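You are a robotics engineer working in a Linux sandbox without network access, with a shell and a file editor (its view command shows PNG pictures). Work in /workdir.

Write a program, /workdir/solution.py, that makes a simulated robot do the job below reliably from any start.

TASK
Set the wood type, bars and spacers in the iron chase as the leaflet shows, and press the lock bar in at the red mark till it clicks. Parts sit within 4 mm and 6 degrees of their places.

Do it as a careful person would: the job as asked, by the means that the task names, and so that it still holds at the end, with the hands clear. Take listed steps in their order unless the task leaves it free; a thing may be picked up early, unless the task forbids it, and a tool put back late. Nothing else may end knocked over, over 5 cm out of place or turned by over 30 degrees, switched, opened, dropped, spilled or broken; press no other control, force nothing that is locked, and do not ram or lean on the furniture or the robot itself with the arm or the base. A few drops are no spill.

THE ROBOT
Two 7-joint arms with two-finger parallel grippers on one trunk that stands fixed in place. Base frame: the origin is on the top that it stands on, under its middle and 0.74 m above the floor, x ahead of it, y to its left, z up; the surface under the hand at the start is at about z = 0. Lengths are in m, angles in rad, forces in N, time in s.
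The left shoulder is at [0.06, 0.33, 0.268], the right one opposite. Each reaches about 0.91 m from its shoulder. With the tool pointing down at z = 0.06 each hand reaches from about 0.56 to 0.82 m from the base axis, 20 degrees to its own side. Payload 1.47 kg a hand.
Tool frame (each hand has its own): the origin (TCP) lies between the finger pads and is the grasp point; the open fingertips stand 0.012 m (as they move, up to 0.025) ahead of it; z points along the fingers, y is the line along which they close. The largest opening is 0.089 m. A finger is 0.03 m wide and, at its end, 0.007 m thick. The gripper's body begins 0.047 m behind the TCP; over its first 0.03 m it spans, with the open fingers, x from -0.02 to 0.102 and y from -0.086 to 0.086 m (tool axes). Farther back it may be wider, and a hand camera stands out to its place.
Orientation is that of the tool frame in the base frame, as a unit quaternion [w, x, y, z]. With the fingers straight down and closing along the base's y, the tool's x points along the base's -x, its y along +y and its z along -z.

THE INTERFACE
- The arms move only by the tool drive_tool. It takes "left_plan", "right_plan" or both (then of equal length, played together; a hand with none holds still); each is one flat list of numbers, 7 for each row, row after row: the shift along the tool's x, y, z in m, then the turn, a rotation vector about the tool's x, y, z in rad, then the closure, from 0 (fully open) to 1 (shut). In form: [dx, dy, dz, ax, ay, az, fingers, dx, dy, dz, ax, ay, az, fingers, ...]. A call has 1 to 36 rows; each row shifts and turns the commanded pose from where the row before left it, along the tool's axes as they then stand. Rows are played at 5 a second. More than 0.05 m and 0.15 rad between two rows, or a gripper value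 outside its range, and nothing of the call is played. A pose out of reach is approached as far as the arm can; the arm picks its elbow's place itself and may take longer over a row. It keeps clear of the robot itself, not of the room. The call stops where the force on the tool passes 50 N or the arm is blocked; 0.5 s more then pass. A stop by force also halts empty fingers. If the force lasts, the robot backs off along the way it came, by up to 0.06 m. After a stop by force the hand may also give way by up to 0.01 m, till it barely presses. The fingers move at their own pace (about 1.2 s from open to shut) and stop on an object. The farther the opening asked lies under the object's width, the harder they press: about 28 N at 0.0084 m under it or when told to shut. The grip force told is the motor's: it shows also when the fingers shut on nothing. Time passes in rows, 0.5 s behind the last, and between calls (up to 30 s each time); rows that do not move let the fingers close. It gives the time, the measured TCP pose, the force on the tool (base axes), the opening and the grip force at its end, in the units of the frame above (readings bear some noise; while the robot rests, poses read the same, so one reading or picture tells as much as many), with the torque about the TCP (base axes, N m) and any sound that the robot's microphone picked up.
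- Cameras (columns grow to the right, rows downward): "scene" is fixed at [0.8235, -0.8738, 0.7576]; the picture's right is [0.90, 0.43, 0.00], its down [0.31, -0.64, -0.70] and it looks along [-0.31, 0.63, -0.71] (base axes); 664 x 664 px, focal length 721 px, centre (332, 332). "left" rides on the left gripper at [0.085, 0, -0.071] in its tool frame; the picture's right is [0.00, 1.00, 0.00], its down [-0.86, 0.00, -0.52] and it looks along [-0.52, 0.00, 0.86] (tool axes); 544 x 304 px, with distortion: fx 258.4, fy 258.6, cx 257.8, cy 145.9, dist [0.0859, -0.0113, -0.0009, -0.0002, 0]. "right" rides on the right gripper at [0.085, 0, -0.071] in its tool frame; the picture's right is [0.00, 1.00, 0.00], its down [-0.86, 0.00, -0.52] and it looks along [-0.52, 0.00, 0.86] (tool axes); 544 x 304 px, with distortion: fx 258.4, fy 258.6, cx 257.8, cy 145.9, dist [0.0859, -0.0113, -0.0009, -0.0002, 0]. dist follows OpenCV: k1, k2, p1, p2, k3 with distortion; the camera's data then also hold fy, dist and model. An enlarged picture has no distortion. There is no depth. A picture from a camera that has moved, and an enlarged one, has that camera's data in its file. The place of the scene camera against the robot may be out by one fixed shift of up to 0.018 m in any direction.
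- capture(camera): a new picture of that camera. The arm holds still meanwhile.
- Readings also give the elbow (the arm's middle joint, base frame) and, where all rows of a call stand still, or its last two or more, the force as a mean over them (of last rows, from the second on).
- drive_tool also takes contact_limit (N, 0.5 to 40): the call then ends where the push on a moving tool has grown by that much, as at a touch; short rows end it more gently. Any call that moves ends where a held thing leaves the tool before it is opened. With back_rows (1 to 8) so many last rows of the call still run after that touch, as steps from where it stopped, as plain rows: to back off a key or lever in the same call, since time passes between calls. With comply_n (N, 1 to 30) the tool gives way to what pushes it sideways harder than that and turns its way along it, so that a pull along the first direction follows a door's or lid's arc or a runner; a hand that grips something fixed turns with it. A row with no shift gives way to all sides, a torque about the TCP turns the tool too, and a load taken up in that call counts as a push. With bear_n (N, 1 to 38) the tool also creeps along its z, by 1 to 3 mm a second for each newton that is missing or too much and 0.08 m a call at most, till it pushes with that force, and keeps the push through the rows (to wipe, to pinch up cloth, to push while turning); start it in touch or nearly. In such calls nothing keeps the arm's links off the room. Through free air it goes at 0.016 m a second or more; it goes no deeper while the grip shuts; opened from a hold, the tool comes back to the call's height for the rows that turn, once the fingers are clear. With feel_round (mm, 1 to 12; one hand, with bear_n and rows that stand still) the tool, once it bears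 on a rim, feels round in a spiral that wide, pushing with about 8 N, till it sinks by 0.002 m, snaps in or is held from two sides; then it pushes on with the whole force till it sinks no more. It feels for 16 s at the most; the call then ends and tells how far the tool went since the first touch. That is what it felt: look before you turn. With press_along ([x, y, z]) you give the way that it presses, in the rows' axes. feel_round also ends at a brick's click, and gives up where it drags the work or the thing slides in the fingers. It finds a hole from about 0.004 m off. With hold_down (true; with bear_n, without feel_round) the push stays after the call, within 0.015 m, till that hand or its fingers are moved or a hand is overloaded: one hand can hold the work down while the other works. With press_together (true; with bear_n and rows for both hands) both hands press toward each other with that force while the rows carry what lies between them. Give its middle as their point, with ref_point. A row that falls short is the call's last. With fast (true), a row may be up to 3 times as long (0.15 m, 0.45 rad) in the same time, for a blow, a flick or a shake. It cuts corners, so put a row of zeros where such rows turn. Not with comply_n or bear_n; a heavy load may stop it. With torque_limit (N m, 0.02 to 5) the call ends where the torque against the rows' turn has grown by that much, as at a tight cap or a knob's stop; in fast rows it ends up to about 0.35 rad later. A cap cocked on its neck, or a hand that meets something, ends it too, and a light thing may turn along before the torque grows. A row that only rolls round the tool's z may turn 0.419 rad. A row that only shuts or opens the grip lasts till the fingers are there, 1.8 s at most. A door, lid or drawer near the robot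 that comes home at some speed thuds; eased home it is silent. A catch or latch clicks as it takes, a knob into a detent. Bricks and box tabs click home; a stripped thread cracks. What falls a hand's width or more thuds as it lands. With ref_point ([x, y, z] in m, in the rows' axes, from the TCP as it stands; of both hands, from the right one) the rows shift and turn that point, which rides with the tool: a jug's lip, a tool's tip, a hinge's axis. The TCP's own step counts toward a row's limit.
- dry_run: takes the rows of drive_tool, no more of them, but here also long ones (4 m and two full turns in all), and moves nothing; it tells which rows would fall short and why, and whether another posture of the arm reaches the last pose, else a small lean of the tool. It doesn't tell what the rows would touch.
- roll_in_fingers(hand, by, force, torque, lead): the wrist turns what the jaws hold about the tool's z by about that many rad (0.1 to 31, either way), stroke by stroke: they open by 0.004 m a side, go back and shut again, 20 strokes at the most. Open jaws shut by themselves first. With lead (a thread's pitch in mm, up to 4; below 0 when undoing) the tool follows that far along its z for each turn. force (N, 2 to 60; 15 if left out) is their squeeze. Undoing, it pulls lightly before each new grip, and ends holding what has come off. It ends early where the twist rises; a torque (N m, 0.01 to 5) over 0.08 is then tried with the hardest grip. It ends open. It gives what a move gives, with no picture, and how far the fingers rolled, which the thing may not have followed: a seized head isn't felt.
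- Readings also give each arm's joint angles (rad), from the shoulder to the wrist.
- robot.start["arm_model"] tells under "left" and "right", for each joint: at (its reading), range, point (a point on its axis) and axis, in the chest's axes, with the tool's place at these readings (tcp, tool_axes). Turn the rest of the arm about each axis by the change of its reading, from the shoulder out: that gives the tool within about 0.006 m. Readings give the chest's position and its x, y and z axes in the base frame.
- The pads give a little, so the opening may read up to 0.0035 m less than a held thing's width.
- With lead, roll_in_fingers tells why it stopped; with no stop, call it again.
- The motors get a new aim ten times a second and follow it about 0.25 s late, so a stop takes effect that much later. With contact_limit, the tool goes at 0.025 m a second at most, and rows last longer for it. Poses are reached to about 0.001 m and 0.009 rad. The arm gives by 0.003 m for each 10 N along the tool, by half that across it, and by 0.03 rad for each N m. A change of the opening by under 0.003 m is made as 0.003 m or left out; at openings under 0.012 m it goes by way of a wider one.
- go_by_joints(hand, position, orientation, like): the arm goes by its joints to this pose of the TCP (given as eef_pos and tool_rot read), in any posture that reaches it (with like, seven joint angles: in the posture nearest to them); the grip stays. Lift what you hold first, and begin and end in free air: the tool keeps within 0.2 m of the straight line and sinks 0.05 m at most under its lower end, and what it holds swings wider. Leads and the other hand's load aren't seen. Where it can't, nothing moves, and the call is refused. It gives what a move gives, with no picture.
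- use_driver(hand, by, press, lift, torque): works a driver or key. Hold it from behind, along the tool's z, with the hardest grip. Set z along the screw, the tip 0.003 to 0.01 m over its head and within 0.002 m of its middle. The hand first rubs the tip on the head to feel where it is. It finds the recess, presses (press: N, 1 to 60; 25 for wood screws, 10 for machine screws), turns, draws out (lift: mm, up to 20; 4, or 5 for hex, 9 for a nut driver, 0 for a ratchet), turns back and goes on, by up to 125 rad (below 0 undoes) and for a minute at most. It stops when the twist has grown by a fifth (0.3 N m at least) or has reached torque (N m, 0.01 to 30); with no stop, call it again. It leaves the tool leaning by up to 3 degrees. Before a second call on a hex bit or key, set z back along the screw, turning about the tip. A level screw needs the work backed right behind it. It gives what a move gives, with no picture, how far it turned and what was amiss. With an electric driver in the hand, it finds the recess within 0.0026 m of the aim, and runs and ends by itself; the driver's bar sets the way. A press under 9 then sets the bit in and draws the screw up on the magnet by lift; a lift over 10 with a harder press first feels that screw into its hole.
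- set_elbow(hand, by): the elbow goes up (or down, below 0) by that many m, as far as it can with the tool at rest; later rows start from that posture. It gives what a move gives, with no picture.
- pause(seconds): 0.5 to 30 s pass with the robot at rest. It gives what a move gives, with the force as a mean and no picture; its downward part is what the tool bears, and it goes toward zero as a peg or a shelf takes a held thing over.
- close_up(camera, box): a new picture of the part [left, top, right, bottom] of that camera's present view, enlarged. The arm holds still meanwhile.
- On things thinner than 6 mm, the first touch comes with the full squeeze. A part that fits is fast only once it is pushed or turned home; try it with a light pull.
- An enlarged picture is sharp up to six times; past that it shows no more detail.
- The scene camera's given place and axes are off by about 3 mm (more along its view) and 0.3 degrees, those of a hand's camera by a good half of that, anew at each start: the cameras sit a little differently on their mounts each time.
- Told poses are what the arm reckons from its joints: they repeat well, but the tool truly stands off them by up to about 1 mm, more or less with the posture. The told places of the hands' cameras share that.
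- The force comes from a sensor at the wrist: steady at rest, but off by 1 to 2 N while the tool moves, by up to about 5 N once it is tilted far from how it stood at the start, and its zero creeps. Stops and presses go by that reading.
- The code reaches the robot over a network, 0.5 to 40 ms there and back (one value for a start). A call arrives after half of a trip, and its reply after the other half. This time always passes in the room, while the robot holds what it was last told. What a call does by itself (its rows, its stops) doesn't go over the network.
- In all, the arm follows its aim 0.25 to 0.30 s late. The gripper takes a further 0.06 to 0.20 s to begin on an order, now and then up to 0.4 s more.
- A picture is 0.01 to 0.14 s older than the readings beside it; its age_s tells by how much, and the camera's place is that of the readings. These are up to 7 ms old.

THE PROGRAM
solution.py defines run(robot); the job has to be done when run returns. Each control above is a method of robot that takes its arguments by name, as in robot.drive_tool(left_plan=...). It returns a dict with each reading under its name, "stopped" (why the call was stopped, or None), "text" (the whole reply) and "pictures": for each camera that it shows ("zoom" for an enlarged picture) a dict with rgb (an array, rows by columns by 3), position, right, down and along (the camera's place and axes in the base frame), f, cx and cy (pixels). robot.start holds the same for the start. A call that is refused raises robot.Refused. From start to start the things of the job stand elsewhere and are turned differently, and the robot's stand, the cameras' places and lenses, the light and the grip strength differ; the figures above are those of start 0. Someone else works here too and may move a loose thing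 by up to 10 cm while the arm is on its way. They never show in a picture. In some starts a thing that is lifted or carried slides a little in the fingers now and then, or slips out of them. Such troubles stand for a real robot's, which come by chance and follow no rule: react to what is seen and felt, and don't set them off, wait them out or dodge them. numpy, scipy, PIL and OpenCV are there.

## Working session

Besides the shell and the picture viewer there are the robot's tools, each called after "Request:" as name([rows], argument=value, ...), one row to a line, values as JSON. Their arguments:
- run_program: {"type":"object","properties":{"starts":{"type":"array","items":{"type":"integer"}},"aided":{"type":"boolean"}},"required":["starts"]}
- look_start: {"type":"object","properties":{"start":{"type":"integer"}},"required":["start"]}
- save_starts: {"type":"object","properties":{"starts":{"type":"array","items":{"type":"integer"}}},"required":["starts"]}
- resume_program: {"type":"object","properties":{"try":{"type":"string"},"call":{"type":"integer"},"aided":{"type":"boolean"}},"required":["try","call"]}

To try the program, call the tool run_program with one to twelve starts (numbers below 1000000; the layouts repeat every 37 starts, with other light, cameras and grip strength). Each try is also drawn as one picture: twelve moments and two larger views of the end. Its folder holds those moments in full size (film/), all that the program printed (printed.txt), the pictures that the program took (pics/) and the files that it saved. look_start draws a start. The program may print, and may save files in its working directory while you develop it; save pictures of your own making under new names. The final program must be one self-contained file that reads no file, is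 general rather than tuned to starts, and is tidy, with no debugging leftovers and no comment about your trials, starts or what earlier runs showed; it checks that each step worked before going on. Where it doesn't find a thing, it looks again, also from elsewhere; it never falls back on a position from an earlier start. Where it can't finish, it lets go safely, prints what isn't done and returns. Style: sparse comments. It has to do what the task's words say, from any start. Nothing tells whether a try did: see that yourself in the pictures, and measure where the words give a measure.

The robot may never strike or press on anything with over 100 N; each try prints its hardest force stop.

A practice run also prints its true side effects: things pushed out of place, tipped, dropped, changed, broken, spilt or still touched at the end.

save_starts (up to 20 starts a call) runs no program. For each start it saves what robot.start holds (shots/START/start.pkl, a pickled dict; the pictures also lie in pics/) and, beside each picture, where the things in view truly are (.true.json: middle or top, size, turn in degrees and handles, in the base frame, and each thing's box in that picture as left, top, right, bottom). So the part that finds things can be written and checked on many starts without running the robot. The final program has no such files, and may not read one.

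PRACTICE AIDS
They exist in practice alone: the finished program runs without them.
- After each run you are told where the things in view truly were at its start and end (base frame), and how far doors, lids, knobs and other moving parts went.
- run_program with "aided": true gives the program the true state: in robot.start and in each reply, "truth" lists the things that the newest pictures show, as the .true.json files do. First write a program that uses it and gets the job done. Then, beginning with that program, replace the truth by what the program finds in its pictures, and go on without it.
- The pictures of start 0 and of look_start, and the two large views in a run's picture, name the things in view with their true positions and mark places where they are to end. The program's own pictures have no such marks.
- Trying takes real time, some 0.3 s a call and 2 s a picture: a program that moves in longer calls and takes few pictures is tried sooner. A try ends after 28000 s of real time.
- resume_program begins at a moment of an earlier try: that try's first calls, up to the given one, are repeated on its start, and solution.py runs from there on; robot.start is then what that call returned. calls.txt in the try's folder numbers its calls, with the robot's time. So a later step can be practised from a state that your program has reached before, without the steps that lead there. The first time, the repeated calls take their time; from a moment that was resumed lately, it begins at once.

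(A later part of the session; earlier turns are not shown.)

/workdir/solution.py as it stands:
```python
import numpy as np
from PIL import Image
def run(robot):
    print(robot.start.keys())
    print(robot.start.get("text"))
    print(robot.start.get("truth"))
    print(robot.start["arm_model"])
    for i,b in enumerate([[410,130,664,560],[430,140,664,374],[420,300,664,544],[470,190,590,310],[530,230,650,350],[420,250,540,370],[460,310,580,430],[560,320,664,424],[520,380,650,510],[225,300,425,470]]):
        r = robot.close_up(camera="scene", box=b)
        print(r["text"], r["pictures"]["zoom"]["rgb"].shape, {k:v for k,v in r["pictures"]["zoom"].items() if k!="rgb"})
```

View /workdir/pics/m0.png

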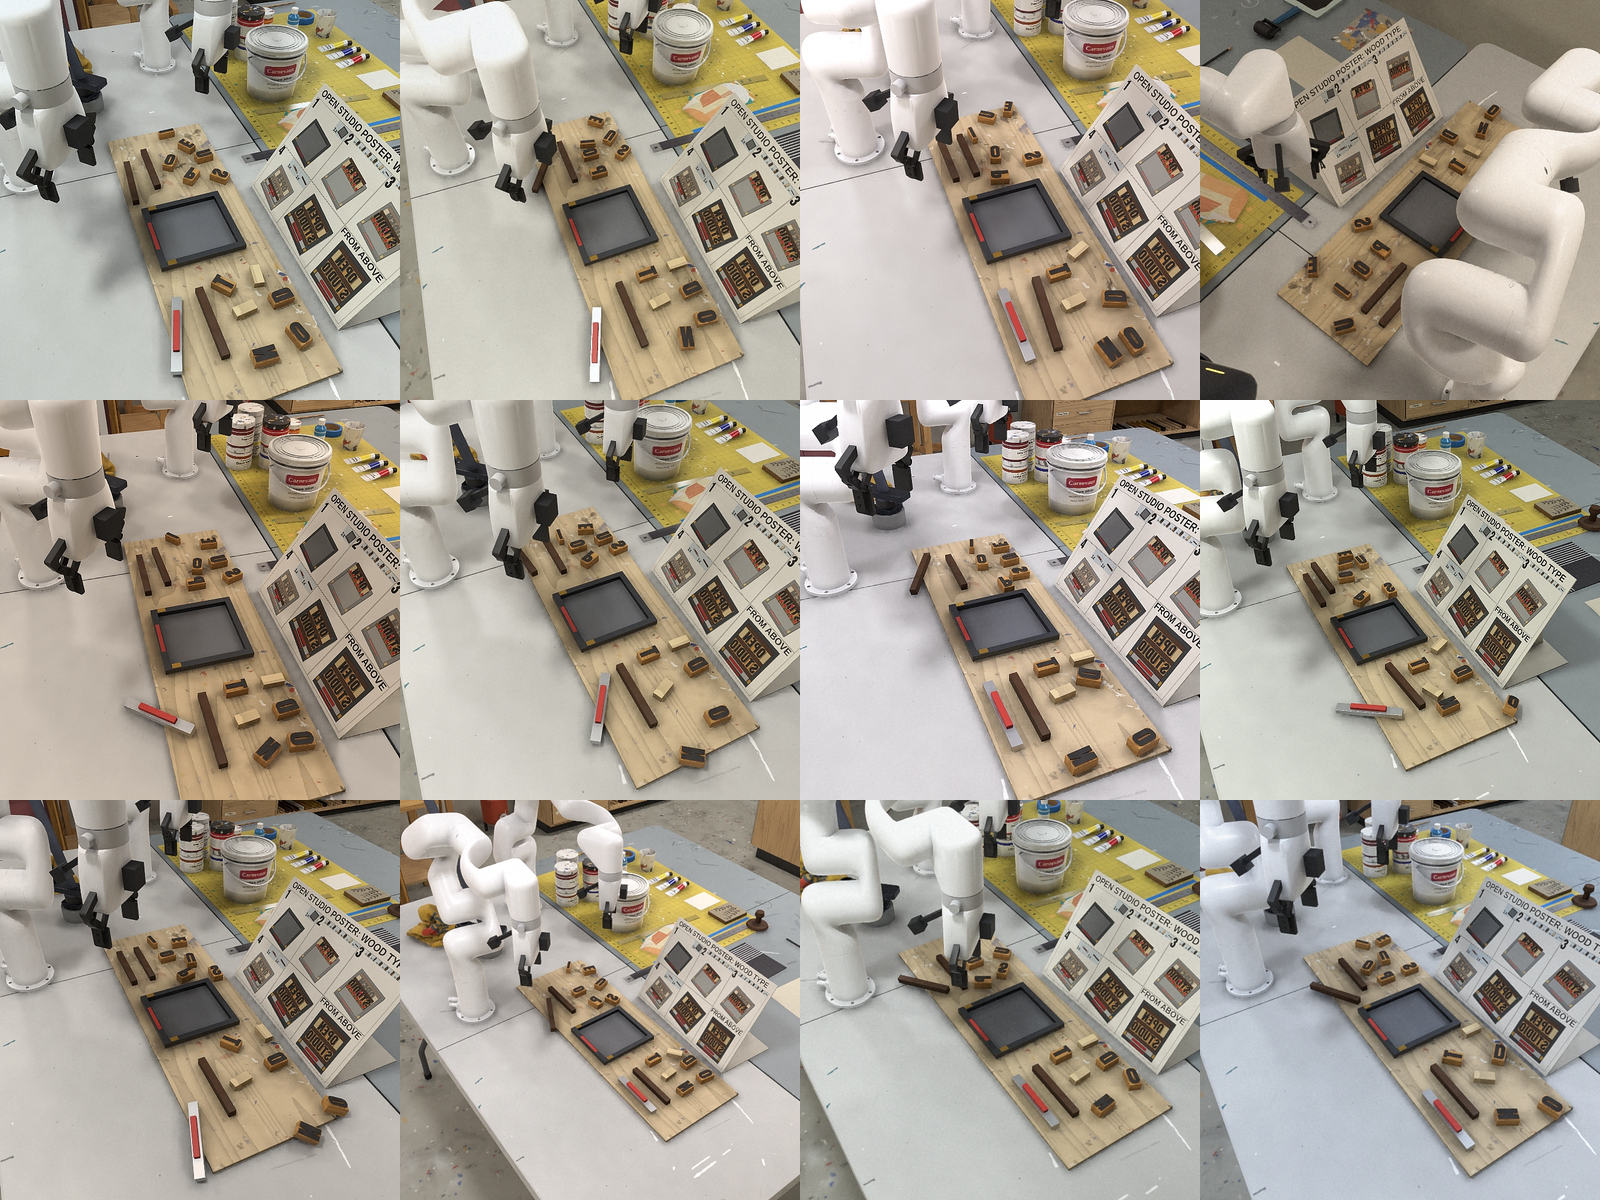

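```bash
cd /workdir; cat > stats.py <<'EOF'
import json,pickle,numpy as np
for s in range(20):
    st=pickle.load(open(f'shots/{s}/start.pkl','rb'))
    T={}
    for c in ['scene','left','right']:
        for t in json.load(open(f'shots/{s}/pics/000_{c}.true.json'))['things']:
            T[(t['name'],tuple(t['centre']))]=t
    p=st['pictures']
    print(s,len(T),'L',st['left_eef_pos'],st['left_tool_rot'],'R',st['right_eef_pos'],st['right_tool_rot'],'cam',p['scene']['position'],p['scene']['f'],p['scene']['rgb'].shape,p['right']['f'],p['right']['rgb'].shape,p['right']['cx'],p['right']['cy'],p['right'].get('dist'), st['chest position'], st['arm_model']['right']['point'][0])
    print('   ',' '.join(f"{t['name'].split()[-1] if 'lock' not in t['name'] else 'LOCK'}({t['centre'][0]:.2f},{t['centre'][1]:.2f},{t['foot_top_z'][0]:.3f},{t['yaw']:.0f},t{t['tilt']})" for t in T.values()))
    if s<6: print('   ',[ (t['name'][-3:],t['size']) for t in T.values()])
EOF
python3 stats.py
python3 -c "
from PIL import Image
W=Image.new('RGB',(400*4,400*2))
for i in range(8):
    W.paste(Image.open(f'shots/{i+12}/pics/000_scene.png').resize((400,400),Image.LANCZOS),(400*(i%4),400*(i//4)))
W.save('pics/m1.png')
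"
```

```text
0 16 L [0.4553, -0.0834, 0.2612] [0.0, 0.0, 1.0, 0.0] R [0.3944, -0.505, 0.283] [-0.001, 0.0, 1.0, 0.001] cam [ 0.8235 -0.8738  0.7576] 721.1 (664, 664, 3) 258.4 (304, 544, 3) 257.8 145.9 [ 0.0859 -0.0113 -0.0009 -0.0002  0.    ] [-0.0001, -0.0001, 0.268] [0.06, -0.33, 0.0]
    bar(0.33,-0.18,0.009,-45,t0) spacer(0.70,-0.37,0.009,-145,t0) o(0.81,-0.46,0.009,-123,t0) p(0.44,-0.16,0.009,179,t0) e(0.38,-0.06,0.009,-102,t0) n(0.77,-0.53,0.009,-48,t0) spacer(0.70,-0.45,0.009,-39,t0) bar(0.66,-0.50,0.009,-45,t0) s(0.51,-0.13,0.009,88,t0) t(0.65,-0.42,0.009,84,t0) u(0.43,-0.08,0.009,-41,t0) d(0.76,-0.40,0.009,-42,t0) i(0.30,-0.03,0.009,137,t0) o(0.37,-0.14,0.009,-168,t0) bar(0.32,-0.24,0.009,131,t0) LOCK(0.61,-0.55,0.009,-62,t0)
    [('bar', [0.148, 0.016, 0.017]), ('cer', [0.021, 0.045, 0.017]), ('r o', [0.027, 0.045, 0.023]), ('r p', [0.027, 0.045, 0.023]), ('r e', [0.023, 0.045, 0.023]), ('r n', [0.027, 0.045, 0.023]), ('cer', [0.021, 0.045, 0.017]), ('bar', [0.148, 0.016, 0.017]), ('r s', [0.027, 0.045, 0.023]), ('r t', [0.025, 0.045, 0.023]), ('r u', [0.027, 0.045, 0.023]), ('r d', [0.027, 0.045, 0.023]), ('r i', [0.014, 0.045, 0.023]), ('r o', [0.027, 0.045, 0.023]), ('bar', [0.148, 0.016, 0.017]), ('bar', [0.148, 0.02, 0.022])]
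1 16 L [0.4625, -0.0058, 0.3023] [0.0, 0.0, 1.0, 0.0] R [0.4416, -0.4641, 0.2785] [0.0, -0.001, 1.0, -0.001] cam [ 0.7569 -0.8339  0.8566] 646.8 (664, 664, 3) 258.4 (304, 544, 3) 257.8 145.9 [ 0.0859 -0.0113 -0.0009 -0.0002  0.    ] [0.0001, -0.0001, 0.2679] [0.06, -0.33, 0.0]
    bar(0.37,-0.21,0.009,-45,t0) spacer(0.74,-0.39,0.009,-47,t0) o(0.84,-0.48,0.009,-53,t0) p(0.46,-0.21,0.009,-45,t0) e(0.38,-0.04,0.009,91,t0) n(0.81,-0.54,0.009,-152,t0) spacer(0.74,-0.49,0.009,-39,t0) bar(0.69,-0.54,0.009,-45,t0) s(0.50,-0.12,0.009,171,t0) t(0.69,-0.44,0.009,-45,t0) u(0.44,-0.08,0.009,176,t0) d(0.79,-0.43,0.009,-42,t0) i(0.39,-0.13,0.009,-59,t0) o(0.42,-0.17,0.009,-45,t0) bar(0.32,-0.27,0.009,-77,t0) LOCK(0.65,-0.63,0.000,-67,t11)
    [('bar', [0.148, 0.016, 0.017]), ('cer', [0.021, 0.045, 0.017]), ('r o', [0.027, 0.045, 0.023]), ('r p', [0.027, 0.045, 0.023]), ('r e', [0.023, 0.045, 0.023]), ('r n', [0.027, 0.045, 0.023]), ('cer', [0.021, 0.045, 0.017]), ('bar', [0.148, 0.016, 0.017]), ('r s', [0.027, 0.045, 0.023]), ('r t', [0.025, 0.045, 0.023]), ('r u', [0.027, 0.045, 0.023]), ('r d', [0.027, 0.045, 0.023]), ('r i', [0.014, 0.045, 0.023]), ('r o', [0.027, 0.045, 0.023]), ('bar', [0.148, 0.016, 0.017]), ('bar', [0.148, 0.02, 0.022])]
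2 16 L [0.4616, -0.0302, 0.3357] [0.0, 0.0, 1.0, 0.0] R [0.4034, -0.4998, 0.2625] [0.0, 0.0, 1.0, 0.0] cam [ 0.7571 -0.9528  0.7972] 749.8 (664, 664, 3) 258.4 (304, 544, 3) 257.8 145.9 [ 0.0859 -0.0113 -0.0009 -0.0002  0.    ] [0.0001, 0.0, 0.2682] [0.06, -0.33, 0.0]
    bar(0.33,-0.25,0.009,-45,t0) spacer(0.67,-0.41,0.009,-22,t0) o(0.82,-0.55,0.009,51,t0) p(0.44,-0.29,0.009,120,t0) e(0.35,-0.04,0.009,17,t0) n(0.79,-0.59,0.009,-123,t0) spacer(0.70,-0.53,0.009,-39,t0) bar(0.66,-0.56,0.009,128,t0) s(0.48,-0.20,0.009,-47,t0) t(0.66,-0.48,0.009,-45,t0) u(0.31,-0.10,0.009,97,t0) d(0.77,-0.48,0.009,-67,t0) i(0.31,-0.18,0.009,47,t0) o(0.39,-0.22,0.009,29,t0) bar(0.29,-0.28,0.009,-45,t0) LOCK(0.62,-0.61,0.009,-45,t0)
    [('bar', [0.148, 0.016, 0.017]), ('cer', [0.021, 0.045, 0.017]), ('r o', [0.027, 0.045, 0.023]), ('r p', [0.027, 0.045, 0.023]), ('r e', [0.023, 0.045, 0.023]), ('r n', [0.027, 0.045, 0.023]), ('cer', [0.021, 0.045, 0.017]), ('bar', [0.148, 0.016, 0.017]), ('r s', [0.027, 0.045, 0.023]), ('r t', [0.025, 0.045, 0.023]), ('r u', [0.027, 0.045, 0.023]), ('r d', [0.027, 0.045, 0.023]), ('r i', [0.014, 0.045, 0.023]), ('r o', [0.027, 0.045, 0.023]), ('bar', [0.148, 0.016, 0.017]), ('bar', [0.148, 0.02, 0.022])]
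3 16 L [0.4628, -0.0103, 0.3034] [0.0, -0.001, 1.0, 0.0] R [0.3951, -0.504, 0.3142] [0.002, 0.0, 1.0, 0.001] cam [-0.2261 -0.1373  1.1607] 912.2 (664, 664, 3) 258.4 (304, 544, 3) 257.8 145.9 [ 0.0859 -0.0113 -0.0009 -0.0002  0.    ] [-0.0001, 0.0001, 0.2678] [0.06, -0.33, 0.0]
    bar(0.33,-0.18,0.009,-45,t0) spacer(0.68,-0.33,0.009,141,t0) o(0.83,-0.54,0.009,-135,t0) p(0.43,-0.18,0.009,-45,t0) e(0.40,-0.02,0.009,-92,t0) n(0.77,-0.49,0.009,-117,t0) spacer(0.70,-0.45,0.009,-39,t0) bar(0.66,-0.50,0.009,-45,t0) s(0.50,-0.14,0.009,-172,t0) t(0.66,-0.41,0.009,-45,t0) u(0.25,-0.08,0.009,9,t0) d(0.76,-0.40,0.009,-42,t0) i(0.33,-0.08,0.009,-45,t0) o(0.38,-0.13,0.009,-45,t0) bar(0.29,-0.21,0.009,-45,t0) LOCK(0.62,-0.57,0.009,-64,t0)
    [('bar', [0.148, 0.016, 0.017]), ('cer', [0.021, 0.045, 0.017]), ('r o', [0.027, 0.045, 0.023]), ('r p', [0.027, 0.045, 0.023]), ('r e', [0.023, 0.045, 0.023]), ('r n', [0.027, 0.045, 0.023]), ('cer', [0.021, 0.045, 0.017]), ('bar', [0.148, 0.016, 0.017]), ('r s', [0.027, 0.045, 0.023]), ('r t', [0.025, 0.045, 0.023]), ('r u', [0.027, 0.045, 0.023]), ('r d', [0.027, 0.045, 0.023]), ('r i', [0.014, 0.045, 0.023]), ('r o', [0.027, 0.045, 0.023]), ('bar', [0.148, 0.016, 0.017]), ('bar', [0.148, 0.02, 0.022])]
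4 16 L [0.3903, -0.0306, 0.3261] [0.0, 0.0, 1.0, 0.0] R [0.4205, -0.4836, 0.2806] [0.001, 0.0, 1.0, 0.0] cam [ 0.837  -0.8749  0.7337] 722.6 (664, 664, 3) 258.4 (304, 544, 3) 257.8 145.9 [ 0.0859 -0.0113 -0.0009 -0.0002  0.    ] [-0.0, 0.0001, 0.2681] [0.06, -0.33, 0.0]
    bar(0.31,-0.16,0.009,138,t0) spacer(0.71,-0.35,0.009,-47,t0) o(0.81,-0.45,0.009,-53,t0) p(0.43,-0.18,0.009,-45,t0) e(0.37,-0.02,0.009,-48,t0) n(0.76,-0.50,0.009,166,t0) spacer(0.70,-0.45,0.009,-39,t0) bar(0.66,-0.50,0.009,-45,t0) s(0.49,-0.11,0.009,153,t0) t(0.66,-0.41,0.009,-45,t0) u(0.43,-0.08,0.009,-41,t0) d(0.76,-0.40,0.009,-42,t0) i(0.28,-0.05,0.009,-96,t0) o(0.40,-0.12,0.009,-151,t0) bar(0.29,-0.21,0.009,-45,t0) LOCK(0.56,-0.53,0.000,-178,t8)
    [('bar', [0.148, 0.016, 0.017]), ('cer', [0.021, 0.045, 0.017]), ('r o', [0.027, 0.045, 0.023]), ('r p', [0.027, 0.045, 0.023]), ('r e', [0.023, 0.045, 0.023]), ('r n', [0.027, 0.045, 0.023]), ('cer', [0.021, 0.045, 0.017]), ('bar', [0.148, 0.016, 0.017]), ('r s', [0.027, 0.045, 0.023]), ('r t', [0.025, 0.045, 0.023]), ('r u', [0.027, 0.045, 0.023]), ('r d', [0.027, 0.045, 0.023]), ('r i', [0.014, 0.045, 0.023]), ('r o', [0.027, 0.045, 0.023]), ('bar', [0.148, 0.016, 0.017]), ('bar', [0.148, 0.02, 0.022])]
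5 16 L [0.4611, -0.0392, 0.2279] [0.0, 0.0, 1.0, 0.0] R [0.4375, -0.4675, 0.3004] [-0.001, 0.0, 1.0, 0.001] cam [ 0.7272 -0.9433  0.7863] 709.5 (664, 664, 3) 258.4 (304, 544, 3) 257.8 145.9 [ 0.0859 -0.0113 -0.0009 -0.0002  0.    ] [-0.0001, 0.0, 0.268] [0.06, -0.33, 0.0]
    bar(0.33,-0.18,0.009,-45,t0) spacer(0.71,-0.35,0.009,-47,t0) o(0.82,-0.50,0.009,-49,t0) p(0.43,-0.17,0.009,161,t0) e(0.37,-0.06,0.009,117,t0) n(0.79,-0.59,0.009,-80,t0) spacer(0.71,-0.47,0.009,-19,t0) bar(0.66,-0.50,0.009,-45,t0) s(0.48,-0.10,0.009,142,t0) t(0.66,-0.41,0.009,-45,t0) u(0.43,-0.08,0.009,-41,t0) d(0.76,-0.40,0.009,-42,t0) i(0.32,-0.11,0.009,38,t0) o(0.38,-0.13,0.009,-45,t0) bar(0.26,-0.22,0.009,-38,t0) LOCK(0.60,-0.55,0.009,102,t0)
    [('bar', [0.148, 0.016, 0.017]), ('cer', [0.021, 0.045, 0.017]), ('r o', [0.027, 0.045, 0.023]), ('r p', [0.027, 0.045, 0.023]), ('r e', [0.023, 0.045, 0.023]), ('r n', [0.027, 0.045, 0.023]), ('cer', [0.021, 0.045, 0.017]), ('bar', [0.148, 0.016, 0.017]), ('r s', [0.027, 0.045, 0.023]), ('r t', [0.025, 0.045, 0.023]), ('r u', [0.027, 0.045, 0.023]), ('r d', [0.027, 0.045, 0.023]), ('r i', [0.014, 0.045, 0.023]), ('r o', [0.027, 0.045, 0.023]), ('bar', [0.148, 0.016, 0.017]), ('bar', [0.148, 0.02, 0.022])]
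6 16 L [0.385, -0.0738, 0.3213] [0.0, -0.001, 1.0, 0.0] R [0.396, -0.4819, 0.3578] [0.0, 0.0, 1.0, 0.0] cam [ 0.8317 -1.0236  0.6503] 751.7 (664, 664, 3) 258.4 (304, 544, 3) 257.8 145.9 [ 0.0859 -0.0113 -0.0009 -0.0002  0.    ] [0.0, 0.0001, 0.2679] [0.06, -0.33, 0.0]
    bar(0.33,-0.18,0.009,-45,t0) spacer(0.71,-0.35,0.009,-47,t0) o(0.85,-0.50,0.009,-36,t0) p(0.47,-0.18,0.009,-134,t0) e(0.39,-0.03,0.009,-47,t0) n(0.77,-0.57,0.009,-41,t0) spacer(0.70,-0.45,0.009,-39,t0) bar(0.66,-0.50,0.009,-45,t0) s(0.48,-0.12,0.009,-47,t0) t(0.66,-0.41,0.009,-45,t0) u(0.43,-0.08,0.009,-41,t0) d(0.74,-0.40,0.009,102,t0) i(0.31,-0.06,0.009,27,t0) o(0.37,-0.12,0.009,35,t0) bar(0.25,-0.22,0.000,-72,t13) LOCK(0.62,-0.54,0.009,-45,t0)
7 16 L [0.3887, -0.0426, 0.2982] [0.001, -0.001, 1.0, 0.0] R [0.3742, -0.4854, 0.3464] [0.0, 0.0, 1.0, 0.0] cam [ 0.9005 -1.2673  0.947 ] 912.2 (664, 664, 3) 258.4 (304, 544, 3) 257.8 145.9 [ 0.0859 -0.0113 -0.0009 -0.0002  0.    ] [0.0, -0.0, 0.268] [0.06, -0.33, 0.0]
    bar(0.29,-0.15,0.009,137,t0) spacer(0.68,-0.33,0.009,161,t0) o(0.88,-0.46,0.000,-5,t21) p(0.44,-0.21,0.009,165,t0) e(0.32,-0.04,0.009,130,t0) n(0.75,-0.50,0.009,-44,t0) spacer(0.71,-0.47,0.009,68,t0) bar(0.64,-0.47,0.009,-40,t0) s(0.49,-0.15,0.009,45,t0) t(0.66,-0.41,0.009,-45,t0) u(0.37,-0.05,0.009,47,t0) d(0.76,-0.40,0.009,-42,t0) i(0.33,-0.08,0.009,-45,t0) o(0.36,-0.14,0.009,125,t0) bar(0.29,-0.21,0.009,-45,t0) LOCK(0.59,-0.56,0.000,-173,t7)
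8 16 L [0.3888, -0.0447, 0.3155] [-0.001, 0.0, 1.0, 0.0] R [0.4531, -0.4716, 0.335] [0.0, 0.0, 1.0, 0.0] cam [ 0.7998 -1.0206  0.7277] 695.8 (664, 664, 3) 258.4 (304, 544, 3) 257.8 145.9 [ 0.0859 -0.0113 -0.0009 -0.0002  0.    ] [0.0001, -0.0, 0.2679] [0.06, -0.33, 0.0]
    bar(0.33,-0.18,0.009,-45,t0) spacer(0.71,-0.32,0.009,-133,t0) o(0.89,-0.47,0.000,109,t19) p(0.46,-0.19,0.009,149,t0) e(0.39,-0.05,0.009,127,t0) n(0.85,-0.55,0.000,88,t18) spacer(0.70,-0.47,0.009,-35,t0) bar(0.66,-0.50,0.009,-45,t0) s(0.53,-0.15,0.009,41,t0) t(0.65,-0.38,0.009,-98,t0) u(0.45,-0.12,0.009,-145,t0) d(0.76,-0.40,0.009,-42,t0) i(0.31,-0.08,0.009,52,t0) o(0.38,-0.13,0.009,-45,t0) bar(0.29,-0.21,0.009,-45,t0) LOCK(0.66,-0.63,0.000,-64,t16)
9 16 L [0.4594, -0.0516, 0.2278] [0.0, 0.0, 1.0, 0.0] R [0.3065, -0.4735, 0.3045] [0.0, 0.0, 1.0, -0.001] cam [ 0.6753 -1.6193  1.2051] 912.2 (664, 664, 3) 258.4 (304, 544, 3) 257.8 145.9 [ 0.0859 -0.0113 -0.0009 -0.0002  0.    ] [0.0, -0.0, 0.2681] [0.06, -0.33, 0.0]
    bar(0.33,-0.25,0.009,-45,t0) spacer(0.71,-0.44,0.009,-99,t0) o(0.81,-0.52,0.009,-53,t0) p(0.45,-0.25,0.009,56,t0) e(0.40,-0.08,0.009,121,t0) n(0.75,-0.57,0.009,-44,t0) spacer(0.70,-0.53,0.009,-39,t0) bar(0.66,-0.57,0.009,-45,t0) s(0.50,-0.23,0.009,65,t0) t(0.66,-0.48,0.009,-45,t0) u(0.45,-0.15,0.009,155,t0) d(0.76,-0.47,0.009,-42,t0) i(0.32,-0.07,0.009,-176,t0) o(0.38,-0.20,0.009,-45,t0) bar(0.31,-0.33,0.009,-71,t0) LOCK(0.62,-0.61,0.009,-45,t0)
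10 16 L [0.3844, -0.0747, 0.3244] [0.0, 0.0, 1.0, 0.0] R [0.42, -0.4692, 0.264] [0.0, 0.0, 1.0, 0.0] cam [ 0.671  -1.2852  0.9455] 912.2 (664, 664, 3) 258.4 (304, 544, 3) 257.8 145.9 [ 0.0859 -0.0113 -0.0009 -0.0002  0.    ] [-0.0, -0.0001, 0.2681] [0.06, -0.33, 0.0]
    bar(0.30,-0.21,0.009,-45,t0) spacer(0.67,-0.39,0.009,-47,t0) o(0.78,-0.47,0.009,-158,t0) p(0.39,-0.24,0.009,103,t0) n(0.72,-0.56,0.009,142,t0) spacer(0.67,-0.49,0.009,-39,t0) bar(0.62,-0.54,0.009,-45,t0) s(0.43,-0.18,0.009,179,t0) t(0.62,-0.44,0.009,-45,t0) u(0.41,-0.11,0.009,87,t0) d(0.72,-0.43,0.009,-42,t0) i(0.30,-0.14,0.009,-52,t0) o(0.34,-0.17,0.009,-45,t0) bar(0.24,-0.28,0.000,168,t11) LOCK(0.58,-0.57,0.009,-45,t0) chase(0.48,-0.35,0.009,-45,t0)
11 16 L [0.3882, -0.0517, 0.2886] [0.0, 0.0, 1.0, 0.0] R [0.3346, -0.4933, 0.3498] [0.0, 0.0, 1.0, 0.0] cam [ 0.6768 -1.1008  0.7477] 694.3 (664, 664, 3) 258.4 (304, 544, 3) 257.8 145.9 [ 0.0859 -0.0113 -0.0009 -0.0002  0.    ] [-0.0, 0.0001, 0.268] [0.06, -0.33, 0.0]
    bar(0.33,-0.25,0.009,-45,t0) spacer(0.68,-0.39,0.009,-48,t0) o(0.85,-0.57,0.009,61,t0) p(0.43,-0.25,0.009,-45,t0) e(0.38,-0.08,0.009,144,t0) n(0.77,-0.62,0.009,-76,t0) spacer(0.72,-0.53,0.009,-83,t0) bar(0.66,-0.57,0.009,-45,t0) s(0.48,-0.20,0.009,-47,t0) t(0.64,-0.49,0.009,88,t0) u(0.40,-0.16,0.009,-147,t0) d(0.74,-0.46,0.009,176,t0) i(0.32,-0.11,0.009,80,t0) o(0.37,-0.22,0.009,172,t0) bar(0.31,-0.34,0.009,167,t0) LOCK(0.65,-0.64,0.009,-45,t0)
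12 16 L [0.4541, -0.0891, 0.2988] [0.0, 0.0, 1.0, -0.001] R [0.392, -0.5069, 0.3293] [0.001, 0.0, 1.0, 0.0] cam [ 0.6711 -0.9669  0.8229] 670.9 (664, 664, 3) 258.4 (304, 544, 3) 257.8 145.9 [ 0.0859 -0.0113 -0.0009 -0.0002  0.    ] [-0.0001, 0.0001, 0.2679] [0.06, -0.33, 0.0]
    bar(0.33,-0.18,0.009,-45,t0) spacer(0.71,-0.35,0.009,-47,t0) o(0.89,-0.46,0.000,-40,t21) p(0.43,-0.18,0.009,-45,t0) e(0.39,-0.03,0.009,-47,t0) n(0.77,-0.58,0.009,-3,t0) spacer(0.70,-0.47,0.009,-1,t0) bar(0.66,-0.50,0.009,-45,t0) s(0.48,-0.12,0.009,-47,t0) t(0.64,-0.37,0.009,-40,t0) u(0.41,-0.09,0.009,-130,t0) d(0.76,-0.40,0.009,-42,t0) i(0.32,-0.04,0.009,156,t0) o(0.35,-0.13,0.009,-150,t0) bar(0.29,-0.21,0.009,-45,t0) LOCK(0.60,-0.56,0.009,97,t0)
13 16 L [0.3887, -0.044, 0.2763] [0.0, 0.0, 1.0, 0.0] R [0.4188, -0.4878, 0.3527] [0.0, 0.0, 1.0, 0.0] cam [ 0.8871 -1.0268  0.6117] 761.2 (664, 664, 3) 258.4 (304, 544, 3) 257.8 145.9 [ 0.0859 -0.0113 -0.0009 -0.0002  0.    ] [0.0001, 0.0001, 0.268] [0.06, -0.33, 0.0]
    bar(0.33,-0.18,0.009,-45,t0) spacer(0.71,-0.33,0.009,-103,t0) o(0.86,-0.46,0.009,-26,t0) p(0.46,-0.19,0.009,135,t0) e(0.41,-0.04,0.009,-85,t0) n(0.83,-0.53,0.009,37,t0) spacer(0.70,-0.44,0.009,83,t0) bar(0.66,-0.50,0.009,-45,t0) s(0.45,-0.10,0.009,125,t0) t(0.66,-0.41,0.009,-45,t0) u(0.26,-0.09,0.009,149,t0) d(0.76,-0.39,0.009,-141,t0) i(0.33,-0.11,0.009,123,t0) o(0.38,-0.13,0.009,-45,t0) bar(0.29,-0.21,0.009,-45,t0) LOCK(0.62,-0.54,0.009,-45,t0)
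14 16 L [0.4559, -0.0757, 0.2525] [0.0, 0.001, 1.0, 0.001] R [0.3372, -0.39, 0.3554] [0.0, 0.0, 1.0, 0.0] cam [ 0.5826 -1.0112  0.801 ] 661.5 (664, 664, 3) 258.4 (304, 544, 3) 257.8 145.9 [ 0.0859 -0.0113 -0.0009 -0.0002  0.    ] [0.0, -0.0, 0.2678] [0.06, -0.33, 0.0]
    bar(0.33,-0.18,0.009,-45,t0) spacer(0.69,-0.31,0.009,-150,t0) o(0.86,-0.48,0.009,-156,t0) p(0.41,-0.17,0.009,-33,t0) e(0.37,-0.02,0.009,95,t0) n(0.77,-0.54,0.009,-97,t0) spacer(0.71,-0.45,0.009,-24,t0) bar(0.66,-0.50,0.009,-45,t0) s(0.49,-0.14,0.009,-44,t0) t(0.65,-0.42,0.009,-134,t0) u(0.24,-0.09,0.009,-174,t0) d(0.76,-0.40,0.009,-42,t0) i(0.33,-0.08,0.009,-45,t0) o(0.35,-0.13,0.009,177,t0) bar(0.29,-0.21,0.009,-45,t0) LOCK(0.58,-0.52,0.009,-29,t0)
15 16 L [0.4553, -0.0834, 0.2598] [0.0, 0.0, 1.0, 0.0] R [0.3943, -0.5052, 0.2968] [0.0, -0.001, 1.0, -0.001] cam [ 0.7419 -1.0243  0.7168] 706.8 (664, 664, 3) 258.4 (304, 544, 3) 257.8 145.9 [ 0.0859 -0.0113 -0.0009 -0.0002  0.    ] [-0.0, -0.0001, 0.2681] [0.06, -0.33, 0.0]
    bar(0.33,-0.18,0.009,-45,t0) spacer(0.70,-0.33,0.009,-3,t0) o(0.86,-0.48,0.009,92,t0) p(0.40,-0.18,0.009,160,t0) e(0.39,-0.03,0.009,-47,t0) n(0.76,-0.58,0.009,18,t0) spacer(0.70,-0.43,0.009,24,t0) bar(0.66,-0.50,0.009,-45,t0) s(0.48,-0.15,0.009,-82,t0) t(0.66,-0.41,0.009,-45,t0) u(0.43,-0.09,0.009,161,t0) d(0.76,-0.40,0.009,-42,t0) i(0.31,-0.04,0.009,-2,t0) o(0.38,-0.13,0.009,-45,t0) bar(0.29,-0.21,0.009,-45,t0) LOCK(0.61,-0.57,0.009,-13,t0)
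16 16 L [0.4591, -0.0555, 0.2573] [0.0, 0.001, 1.0, 0.0] R [0.3976, -0.465, 0.3279] [-0.001, 0.0, 1.0, 0.0] cam [ 0.4944 -1.0974  1.2053] 912.2 (664, 664, 3) 258.4 (304, 544, 3) 257.8 145.9 [ 0.0859 -0.0113 -0.0009 -0.0002  0.    ] [-0.0, 0.0, 0.268] [0.06, -0.33, 0.0]
    bar(0.30,-0.21,0.009,-45,t0) spacer(0.66,-0.36,0.009,-136,t0) o(0.83,-0.49,0.009,-58,t0) p(0.40,-0.23,0.009,-99,t0) n(0.78,-0.56,0.009,-17,t0) spacer(0.67,-0.49,0.009,-39,t0) bar(0.62,-0.54,0.009,-45,t0) s(0.47,-0.18,0.009,116,t0) t(0.59,-0.44,0.009,-110,t0) u(0.23,-0.02,0.000,173,t90) d(0.72,-0.44,0.009,159,t0) i(0.23,-0.11,0.009,40,t0) o(0.36,-0.18,0.009,-101,t0) bar(0.26,-0.28,0.009,-60,t0) LOCK(0.58,-0.57,0.009,-45,t0) chase(0.48,-0.35,0.009,-45,t0)
17 16 L [0.3876, -0.0541, 0.29] [0.0, 0.0, 1.0, 0.0] R [0.3961, -0.4829, 0.3273] [0.0, 0.0, 1.0, 0.0] cam [ 0.7411 -1.2594  1.0423] 912.2 (664, 664, 3) 258.4 (304, 544, 3) 257.8 145.9 [ 0.0859 -0.0113 -0.0009 -0.0002  0.    ] [-0.0, -0.0001, 0.2681] [0.06, -0.33, 0.0]
    bar(0.40,-0.25,0.009,-45,t0) spacer(0.74,-0.41,0.009,-93,t0) o(0.89,-0.52,0.009,-122,t0) p(0.49,-0.23,0.009,-74,t0) e(0.40,-0.05,0.009,134,t0) n(0.83,-0.60,0.009,-29,t0) spacer(0.75,-0.52,0.009,-53,t0) bar(0.73,-0.57,0.009,-45,t0) s(0.54,-0.20,0.009,-138,t0) t(0.72,-0.48,0.009,-45,t0) u(0.44,-0.10,0.009,131,t0) d(0.83,-0.47,0.009,-42,t0) i(0.34,-0.12,0.009,-32,t0) o(0.42,-0.17,0.009,-161,t0) bar(0.33,-0.30,0.000,-71,t12) LOCK(0.67,-0.59,0.009,-35,t0)
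18 16 L [0.4598, -0.052, 0.228] [0.0, 0.0, 1.0, 0.0] R [0.3775, -0.5178, 0.35] [0.001, 0.0, 1.0, 0.0] cam [ 0.7191 -0.8712  0.8524] 677.9 (664, 664, 3) 258.4 (304, 544, 3) 257.8 145.9 [ 0.0859 -0.0113 -0.0009 -0.0002  0.    ] [-0.0001, -0.0, 0.2679] [0.06, -0.33, 0.0]
    bar(0.33,-0.25,0.009,-45,t0) spacer(0.71,-0.42,0.009,-47,t0) o(0.81,-0.52,0.009,-53,t0) p(0.46,-0.26,0.009,-139,t0) e(0.34,-0.05,0.009,-158,t0) n(0.75,-0.59,0.009,-56,t0) spacer(0.70,-0.54,0.009,-66,t0) bar(0.66,-0.57,0.009,-45,t0) s(0.45,-0.17,0.009,138,t0) t(0.66,-0.48,0.009,-45,t0) u(0.29,-0.13,0.009,139,t0) d(0.75,-0.46,0.009,124,t0) i(0.37,-0.13,0.009,144,t0) o(0.38,-0.20,0.009,-45,t0) bar(0.27,-0.31,0.009,169,t0) LOCK(0.62,-0.61,0.009,-45,t0)
19 16 L [0.4589, -0.0526, 0.258] [-0.001, 0.001, 1.0, 0.0] R [0.4262, -0.489, 0.3128] [0.0, 0.0, 1.0, 0.0] cam [ 0.7144 -0.9959  0.8177] 721.5 (664, 664, 3) 258.4 (304, 544, 3) 257.8 145.9 [ 0.0859 -0.0113 -0.0009 -0.0002  0.    ] [-0.0, 0.0001, 0.2682] [0.06, -0.33, 0.0]
    bar(0.33,-0.25,0.009,-45,t0) spacer(0.67,-0.43,0.009,21,t0) o(0.85,-0.55,0.009,-79,t0) p(0.43,-0.25,0.009,-45,t0) e(0.38,-0.08,0.009,36,t0) n(0.79,-0.59,0.009,-124,t0) spacer(0.67,-0.52,0.009,-81,t0) bar(0.66,-0.57,0.009,-45,t0) s(0.48,-0.22,0.009,-86,t0) t(0.61,-0.47,0.009,128,t0) u(0.44,-0.16,0.009,-150,t0) d(0.76,-0.47,0.009,-42,t0) i(0.32,-0.13,0.009,53,t0) o(0.38,-0.20,0.009,-45,t0) bar(0.29,-0.28,0.009,-45,t0) LOCK(0.62,-0.61,0.009,-45,t0)
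```

View /workdir/pics/m1.png

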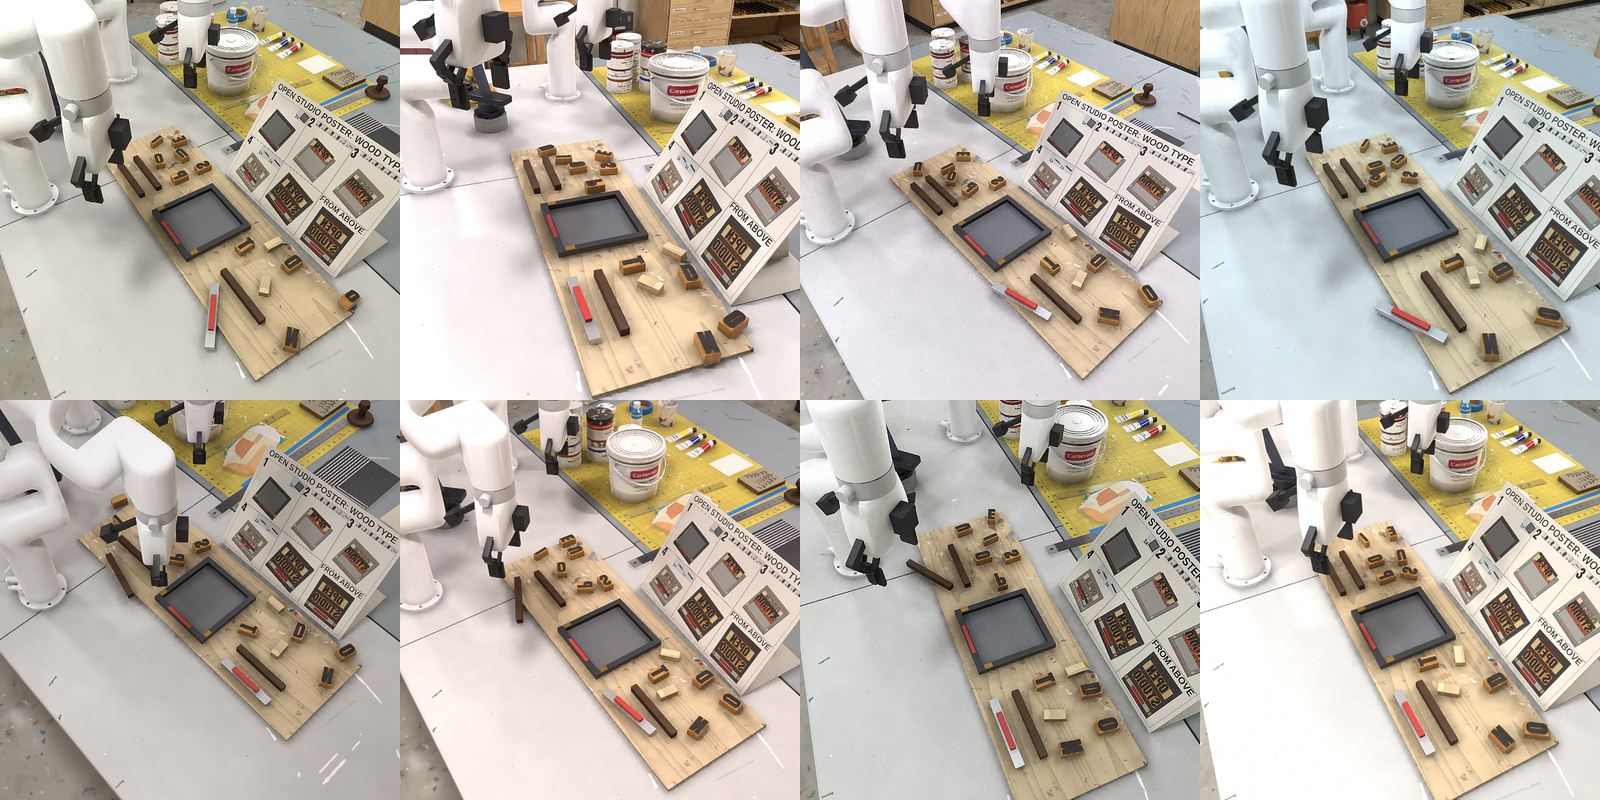

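```bash
mkdir -p /workdir/dev; cd /workdir; cat > dev/base0.py <<'EOF'
import numpy as np, cv2, pickle, os
from scipy.spatial.transform import Rotation as Rot
np.set_printoptions(precision=4, suppress=True, linewidth=200)
def quatR(q): return Rot.from_quat([q[1],q[2],q[3],q[0]]).as_matrix()
def Rz(a): return Rot.from_rotvec([0,0,a]).as_matrix()
def Ry(a): return Rot.from_rotvec([0,a,0]).as_matrix()
def down(xdir, pitch=0.0):
    # tool x along heading xdir, fingers down; pitch>0 leans the fingers toward +x
    return Rz(xdir) @ np.diag([1.,-1,-1]) @ Ry(pitch)
NADIR=np.arctan2(0.516,0.857)
class Arm:
    def __init__(s, robot, side):
        s.r=robot; s.side=side; s.last=robot.start; s.grip=0.0
    @property
    def p(s): return np.array(s.last[s.side+'_eef_pos'],float)
    @property
    def R(s): return quatR(s.last[s.side+'_tool_rot'])
    @property
    def q(s): return np.array(s.last[s.side+'_joint angles'])
    @property
    def F(s): return np.array(s.last[s.side+'_contact_force'])
    @property
    def w(s): return s.last[s.side+'_grip_width']
    def rows(s,p,R,step=0.04,astep=0.13,grip=None):
        g=s.grip if grip is None else grip
        p0,R0=s.p,s.R
        rv=Rot.from_matrix(R0.T@R).as_rotvec()
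        n=int(max(1,np.ceil(np.linalg.norm(p-p0)/step),np.ceil(np.linalg.norm(rv)/astep)))
        out=[]
        for i in range(n):
            Ri=R0@Rot.from_rotvec(rv*i/n).as_matrix()
            out.append([*(Ri.T@(p-p0)/n),*(rv/n),g])
        return out
    def drive(s,rows,**k):
        s.last=s.r.drive_tool(**{s.side+'_plan':[float(x) for r in rows for x in r]},**k)
        s.grip=rows[-1][6]
        return s.last
    def move(s,p,R=None,step=0.04,grip=None,**k):
        R=s.R if R is None else R
        return s.drive(s.rows(np.array(p,float),R,step,grip=grip),**k)
    def fingers(s,g):
        return s.drive([[0]*6+[g]])
    def cam_to(s,c,xdir,pitch=NADIR):
        R=down(xdir,pitch)
        return s.move(np.array(c)-R@np.array([0.085,0,-0.071]),R)
SAVE=[]
def keep(name,r,cam):
    d=dict(r['pictures'][cam]); d['name']=name
    d['read']={k:v for k,v in r.items() if k not in('pictures','arm_model')}
    SAVE.append(d); pickle.dump(SAVE,open('save.pkl','wb'))
    return d
EOF
cat > dev/e1.py <<'EOF'
def run(robot):
    print(os.getcwd(), os.listdir('.'))
    L=Arm(robot,'left'); A=Arm(robot,'right')
    r=L.move([0.30,0.25,0.42]); print(r['text'], list(r['pictures']))
    A.last=r
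    r=A.cam_to([0.51,-0.31,0.40],np.radians(-135)); print(r['text'], list(r['pictures']))
    r=robot.capture(camera='right'); keep('top',r,'right'); print(r['text'], list(r.keys()))
    r=robot.capture(camera='scene'); keep('scene',r,'scene')
    r=robot.close_up(camera='right',box=[170,60,350,240]); d=keep('topz',r,'zoom'); print(r['text'],d['rgb'].shape)
    r=robot.close_up(camera='right',box=[150,80,370,200]); d=keep('topz',r,'zoom'); print(r['text'],d['rgb'].shape)
    r=A.cam_to([0.56,-0.26,0.36],np.radians(-135),np.radians(-12)); print(r['text'])
    r=robot.capture(camera='right'); keep('leaf',r,'right')
    for b in ([60,0,280,124],[240,0,460,124],[60,100,280,224],[240,100,460,224]):
        r=robot.close_up(camera='right',box=b); keep('leafz',r,'zoom')
    r=robot.capture(camera='scene'); keep('scene',r,'scene')
EOF
cat dev/base0.py dev/e1.py > solution.py
```

```text
(no output)
```

Request:
run_program(starts=[0], aided=true)

```text
start 0: the program ran to its end; ended at 7 s after 13 calls; force stops 0; side effects: none; picture: runs/003_start0/film.png
truly, at the start (base frame, m): furniture bar middle [0.331, -0.178, 0.018], turned -45.0 degrees; blank spacer middle [0.696, -0.371, 0.018], turned -145.0 degrees; poster letter o middle [0.811, -0.46, 0.021], turned -123.0 degrees; poster letter p middle [0.442, -0.162, 0.021], turned 179.0 degrees; poster letter e middle [0.375, -0.059, 0.021], turned -102.0 degrees; poster letter n middle [0.769, -0.525, 0.021], turned -48.0 degrees; blank spacer middle [0.703, -0.454, 0.018], turned -39.0 degrees; furniture bar middle [0.656, -0.503, 0.018], turned -45.0 degrees; poster letter s middle [0.506, -0.129, 0.021], turned 88.0 degrees; poster letter t middle [0.645, -0.423, 0.021], turned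 84.0 degrees; poster letter u middle [0.435, -0.077, 0.021], turned -41.0 degrees; poster letter d middle [0.757, -0.4, 0.021], turned -42.0 degrees; poster letter i middle [0.298, -0.034, 0.021], turned 137.0 degrees; poster letter o middle [0.368, -0.139, 0.021], turned -168.0 degrees; furniture bar middle [0.315, -0.244, 0.018], turned 131.0 degrees; lock bar middle [0.608, -0.553, 0.02], turned -62.0 degrees
truly, at the end (base frame, m): furniture bar middle [0.331, -0.178, 0.018], turned -45.0 degrees; blank spacer middle [0.696, -0.371, 0.018], turned -145.0 degrees; poster letter o middle [0.811, -0.46, 0.021], turned -123.0 degrees; poster letter p middle [0.442, -0.162, 0.021], turned 179.0 degrees; poster letter e middle [0.375, -0.059, 0.021], turned -102.0 degrees; poster letter n middle [0.769, -0.525, 0.021], turned -48.0 degrees; blank spacer middle [0.703, -0.454, 0.018], turned -39.0 degrees; furniture bar middle [0.656, -0.503, 0.018], turned -45.0 degrees; poster letter s middle [0.506, -0.129, 0.021], turned 88.0 degrees; poster letter t middle [0.645, -0.423, 0.021], turned 84.0 degrees; poster letter u middle [0.435, -0.077, 0.021], turned -41.0 degrees; poster letter d middle [0.757, -0.4, 0.021], turned -42.0 degrees; poster letter i middle [0.298, -0.034, 0.021], turned 137.0 degrees; poster letter o middle [0.368, -0.139, 0.021], turned -168.0 degrees; furniture bar middle [0.315, -0.244, 0.018], turned 131.0 degrees; lock bar middle [0.608, -0.553, 0.02], turned -62.0 degrees
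rce: [-0.1, -0.1, 0.1]
left_torque: [0.01, -0.03, 0.01]
left_grip_width: 0.0888
left_finger_force: 0.0
left_joint angles: [0.515, -0.696, -0.106, 2.077, -0.068, 1.756, -2.721]
left_elbow: [-0.0659, 0.4081, 0.5259]
right_eef_pos: [0.3945, -0.5049, 0.2829]
right_tool_rot: [-0.001, 0.0, 1.0, 0.001]
right_contact_force: [0.0, 0.1, 0.0]
right_torque: [-0.01, 0.01, 0.0]
right_grip_width: 0.0888
right_finger_force: 0.0
right_joint angles: [-1.101, -0.4, 0.527, 2.218, 0.206, 1.281, 2.473]
right_elbow: [0.051, -0.2541, 0.5561]
left joints allow a turn about the tool's z of: [1.92, -6.283]
chest position: [-0.0001, -0.0001, 0.268]
chest axes: [[1.0, 0.0001, 0.0], [-0.0001, 1.0, 0.0], [0.0, 0.0, 1.0]] []
clock: 5.1
left_eef_pos: [0.2994, 0.2498, 0.4191]
left_tool_rot: [0.001, 0.0, 1.0, 0.0]
left_contact_force: [-0.2, 0.0, 0.2]
left_torque: [0.01, -0.04, 0.01]
left_grip_width: 0.0888
left_finger_force: 0.0
left_joint angles: [0.515, -0.696, -0.105, 2.077, -0.068, 1.758, -2.721]
left_elbow: [-0.0659, 0.4081, 0.5259]
right_eef_pos: [0.5359, -0.2852, 0.2957]
right_tool_rot: [-0.245, -0.368, 0.891, -0.101]
right_contact_force: [0.5, -0.4, -0.5]
right_torque: [-0.01, 0.1, -0.04]
right_grip_width: 0.0888
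right_finger_force: 0.1
right_joint angles: [-0.393, 0.564, 0.941, 1.293, -0.606, 2.016, 2.829]
right_elbow: [0.245, -0.3609, 0.499]
right joints allow a turn about the tool's z of: [0.349, -6.283]
chest position: [-0.0001, -0.0001, 0.268]
chest axes: [[1.0, 0.0002, 0.0], [-0.0002, 1.0, 0.0], [0.0, 0.0, 1.0]] []
taken ['stopped', 'text', 'taken', 'truth', 'pictures']
1.73 times; it has an f, cx and cy of its own (307, 544, 3)
2.51 times; it has an f, cx and cy of its own (307, 544, 3)
clock: 7.0
left_eef_pos: [0.2995, 0.2496, 0.4191]
left_tool_rot: [0.0, 0.0, 1.0, 0.0]
left_contact_force: [-0.1, -0.1, 0.2]
left_torque: [0.02, -0.01, 0.01]
left_grip_width: 0.0888
left_finger_force: 0.1
left_joint angles: [0.515, -0.696, -0.106, 2.077, -0.068, 1.758, -2.721]
left_elbow: [-0.0659, 0.4081, 0.5259]
right_eef_pos: [0.6285, -0.1897, 0.3076]
right_tool_rot: [0.092, -0.382, 0.919, 0.037]
right_contact_force: [0.2, 0.4, 0.0]
right_torque: [-0.03, 0.0, 0.0]
right_grip_width: 0.0888
right_finger_force: 0.1
right_joint angles: [-0.738, 0.478, 1.204, 1.56, -0.394, 1.223, 2.84]
right_elbow: [0.205, -0.3961, 0.52]
right joints allow a turn about the tool's z of: [0.349, -6.283]
chest position: [-0.0001, -0.0001, 0.268]
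chest axes: [[1.0, -0.0001, 0.0], [0.0001, 1.0, 0.0], [0.0, 0.0, 1.0]]
```

```bash
cd /workdir; ls -R runs/003_start0 | head -60; head -3 runs/003_start0/printed.txt; cat runs/003_start0/calls.txt; python3 -c "
import pickle,glob
from PIL import Image
f=glob.glob('runs/003_start0/**/save.pkl',recursive=True)[0]
S=pickle.load(open(f,'rb'))
W=Image.new('RGB',(544*2,307*4))
k=0
for d in S:
    if d['name']=='scene': continue
    W.paste(Image.fromarray(d['rgb']),(544*(k%2),307*(k//2)));k+=1
W.save('pics/a.png')
print({k:v for k,v in S[0].items() if k not in ('rgb','read')}, S[0]['read']['taken'])
"
```

```text
runs/003_start0:
calls.txt
film
film.png
pics
printed.txt
save.pkl
solution.py

runs/003_start0/film:
00_0s.png
01_0s.png
02_5s.png
03_5s.png
04_5s.png
05_5s.png
06_5s.png
07_7s.png
08_7s.png
09_7s.png
10_7s.png
11_7s.png

runs/003_start0/pics:
000_left.json
000_left.png
000_right.json
000_right.png
000_scene.json
000_scene.png
004_right.json
004_right.png
005_scene.json
005_scene.png
006_zoom.json
006_zoom.png
007_zoom.json
007_zoom.png
009_right.json
009_right.png
010_zoom.json
010_zoom.png
011_zoom.json
011_zoom.png
012_zoom.json
012_zoom.png
013_zoom.json
013_zoom.png
014_scene.json
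014_scene.png
/workdir/runs/003_start0 ['.link', 'solution.py', 'printed.txt', 'pics']
clock: 2.9
left_eef_pos: [0.2996, 0.2495, 0.4193]
1 2.9 s drive_tool
2 5.1 s drive_tool
3 5.1 s capture
4 5.2 s capture
5 5.2 s close_up
6 5.2 s close_up
7 7.0 s drive_tool
8 7.0 s capture
9 7.1 s close_up
10 7.2 s close_up
11 7.2 s close_up
12 7.2 s close_up
13 7.3 s capture
{'position': array([ 0.509 , -0.3099,  0.4019]), 'right': array([-0.7059,  0.7083,  0.0008]), 'down': array([0.7083, 0.7059, 0.0022]), 'along': array([ 0.001 ,  0.0021, -1.    ]), 'f': 258.4, 'cx': 257.8, 'cy': 145.9, 'fy': 258.6, 'dist': array([ 0.0859, -0.0113, -0.0009, -0.0002,  0.    ]), 'model': 'radial', 'age_s': 0.048, 'name': 'top'} 
```

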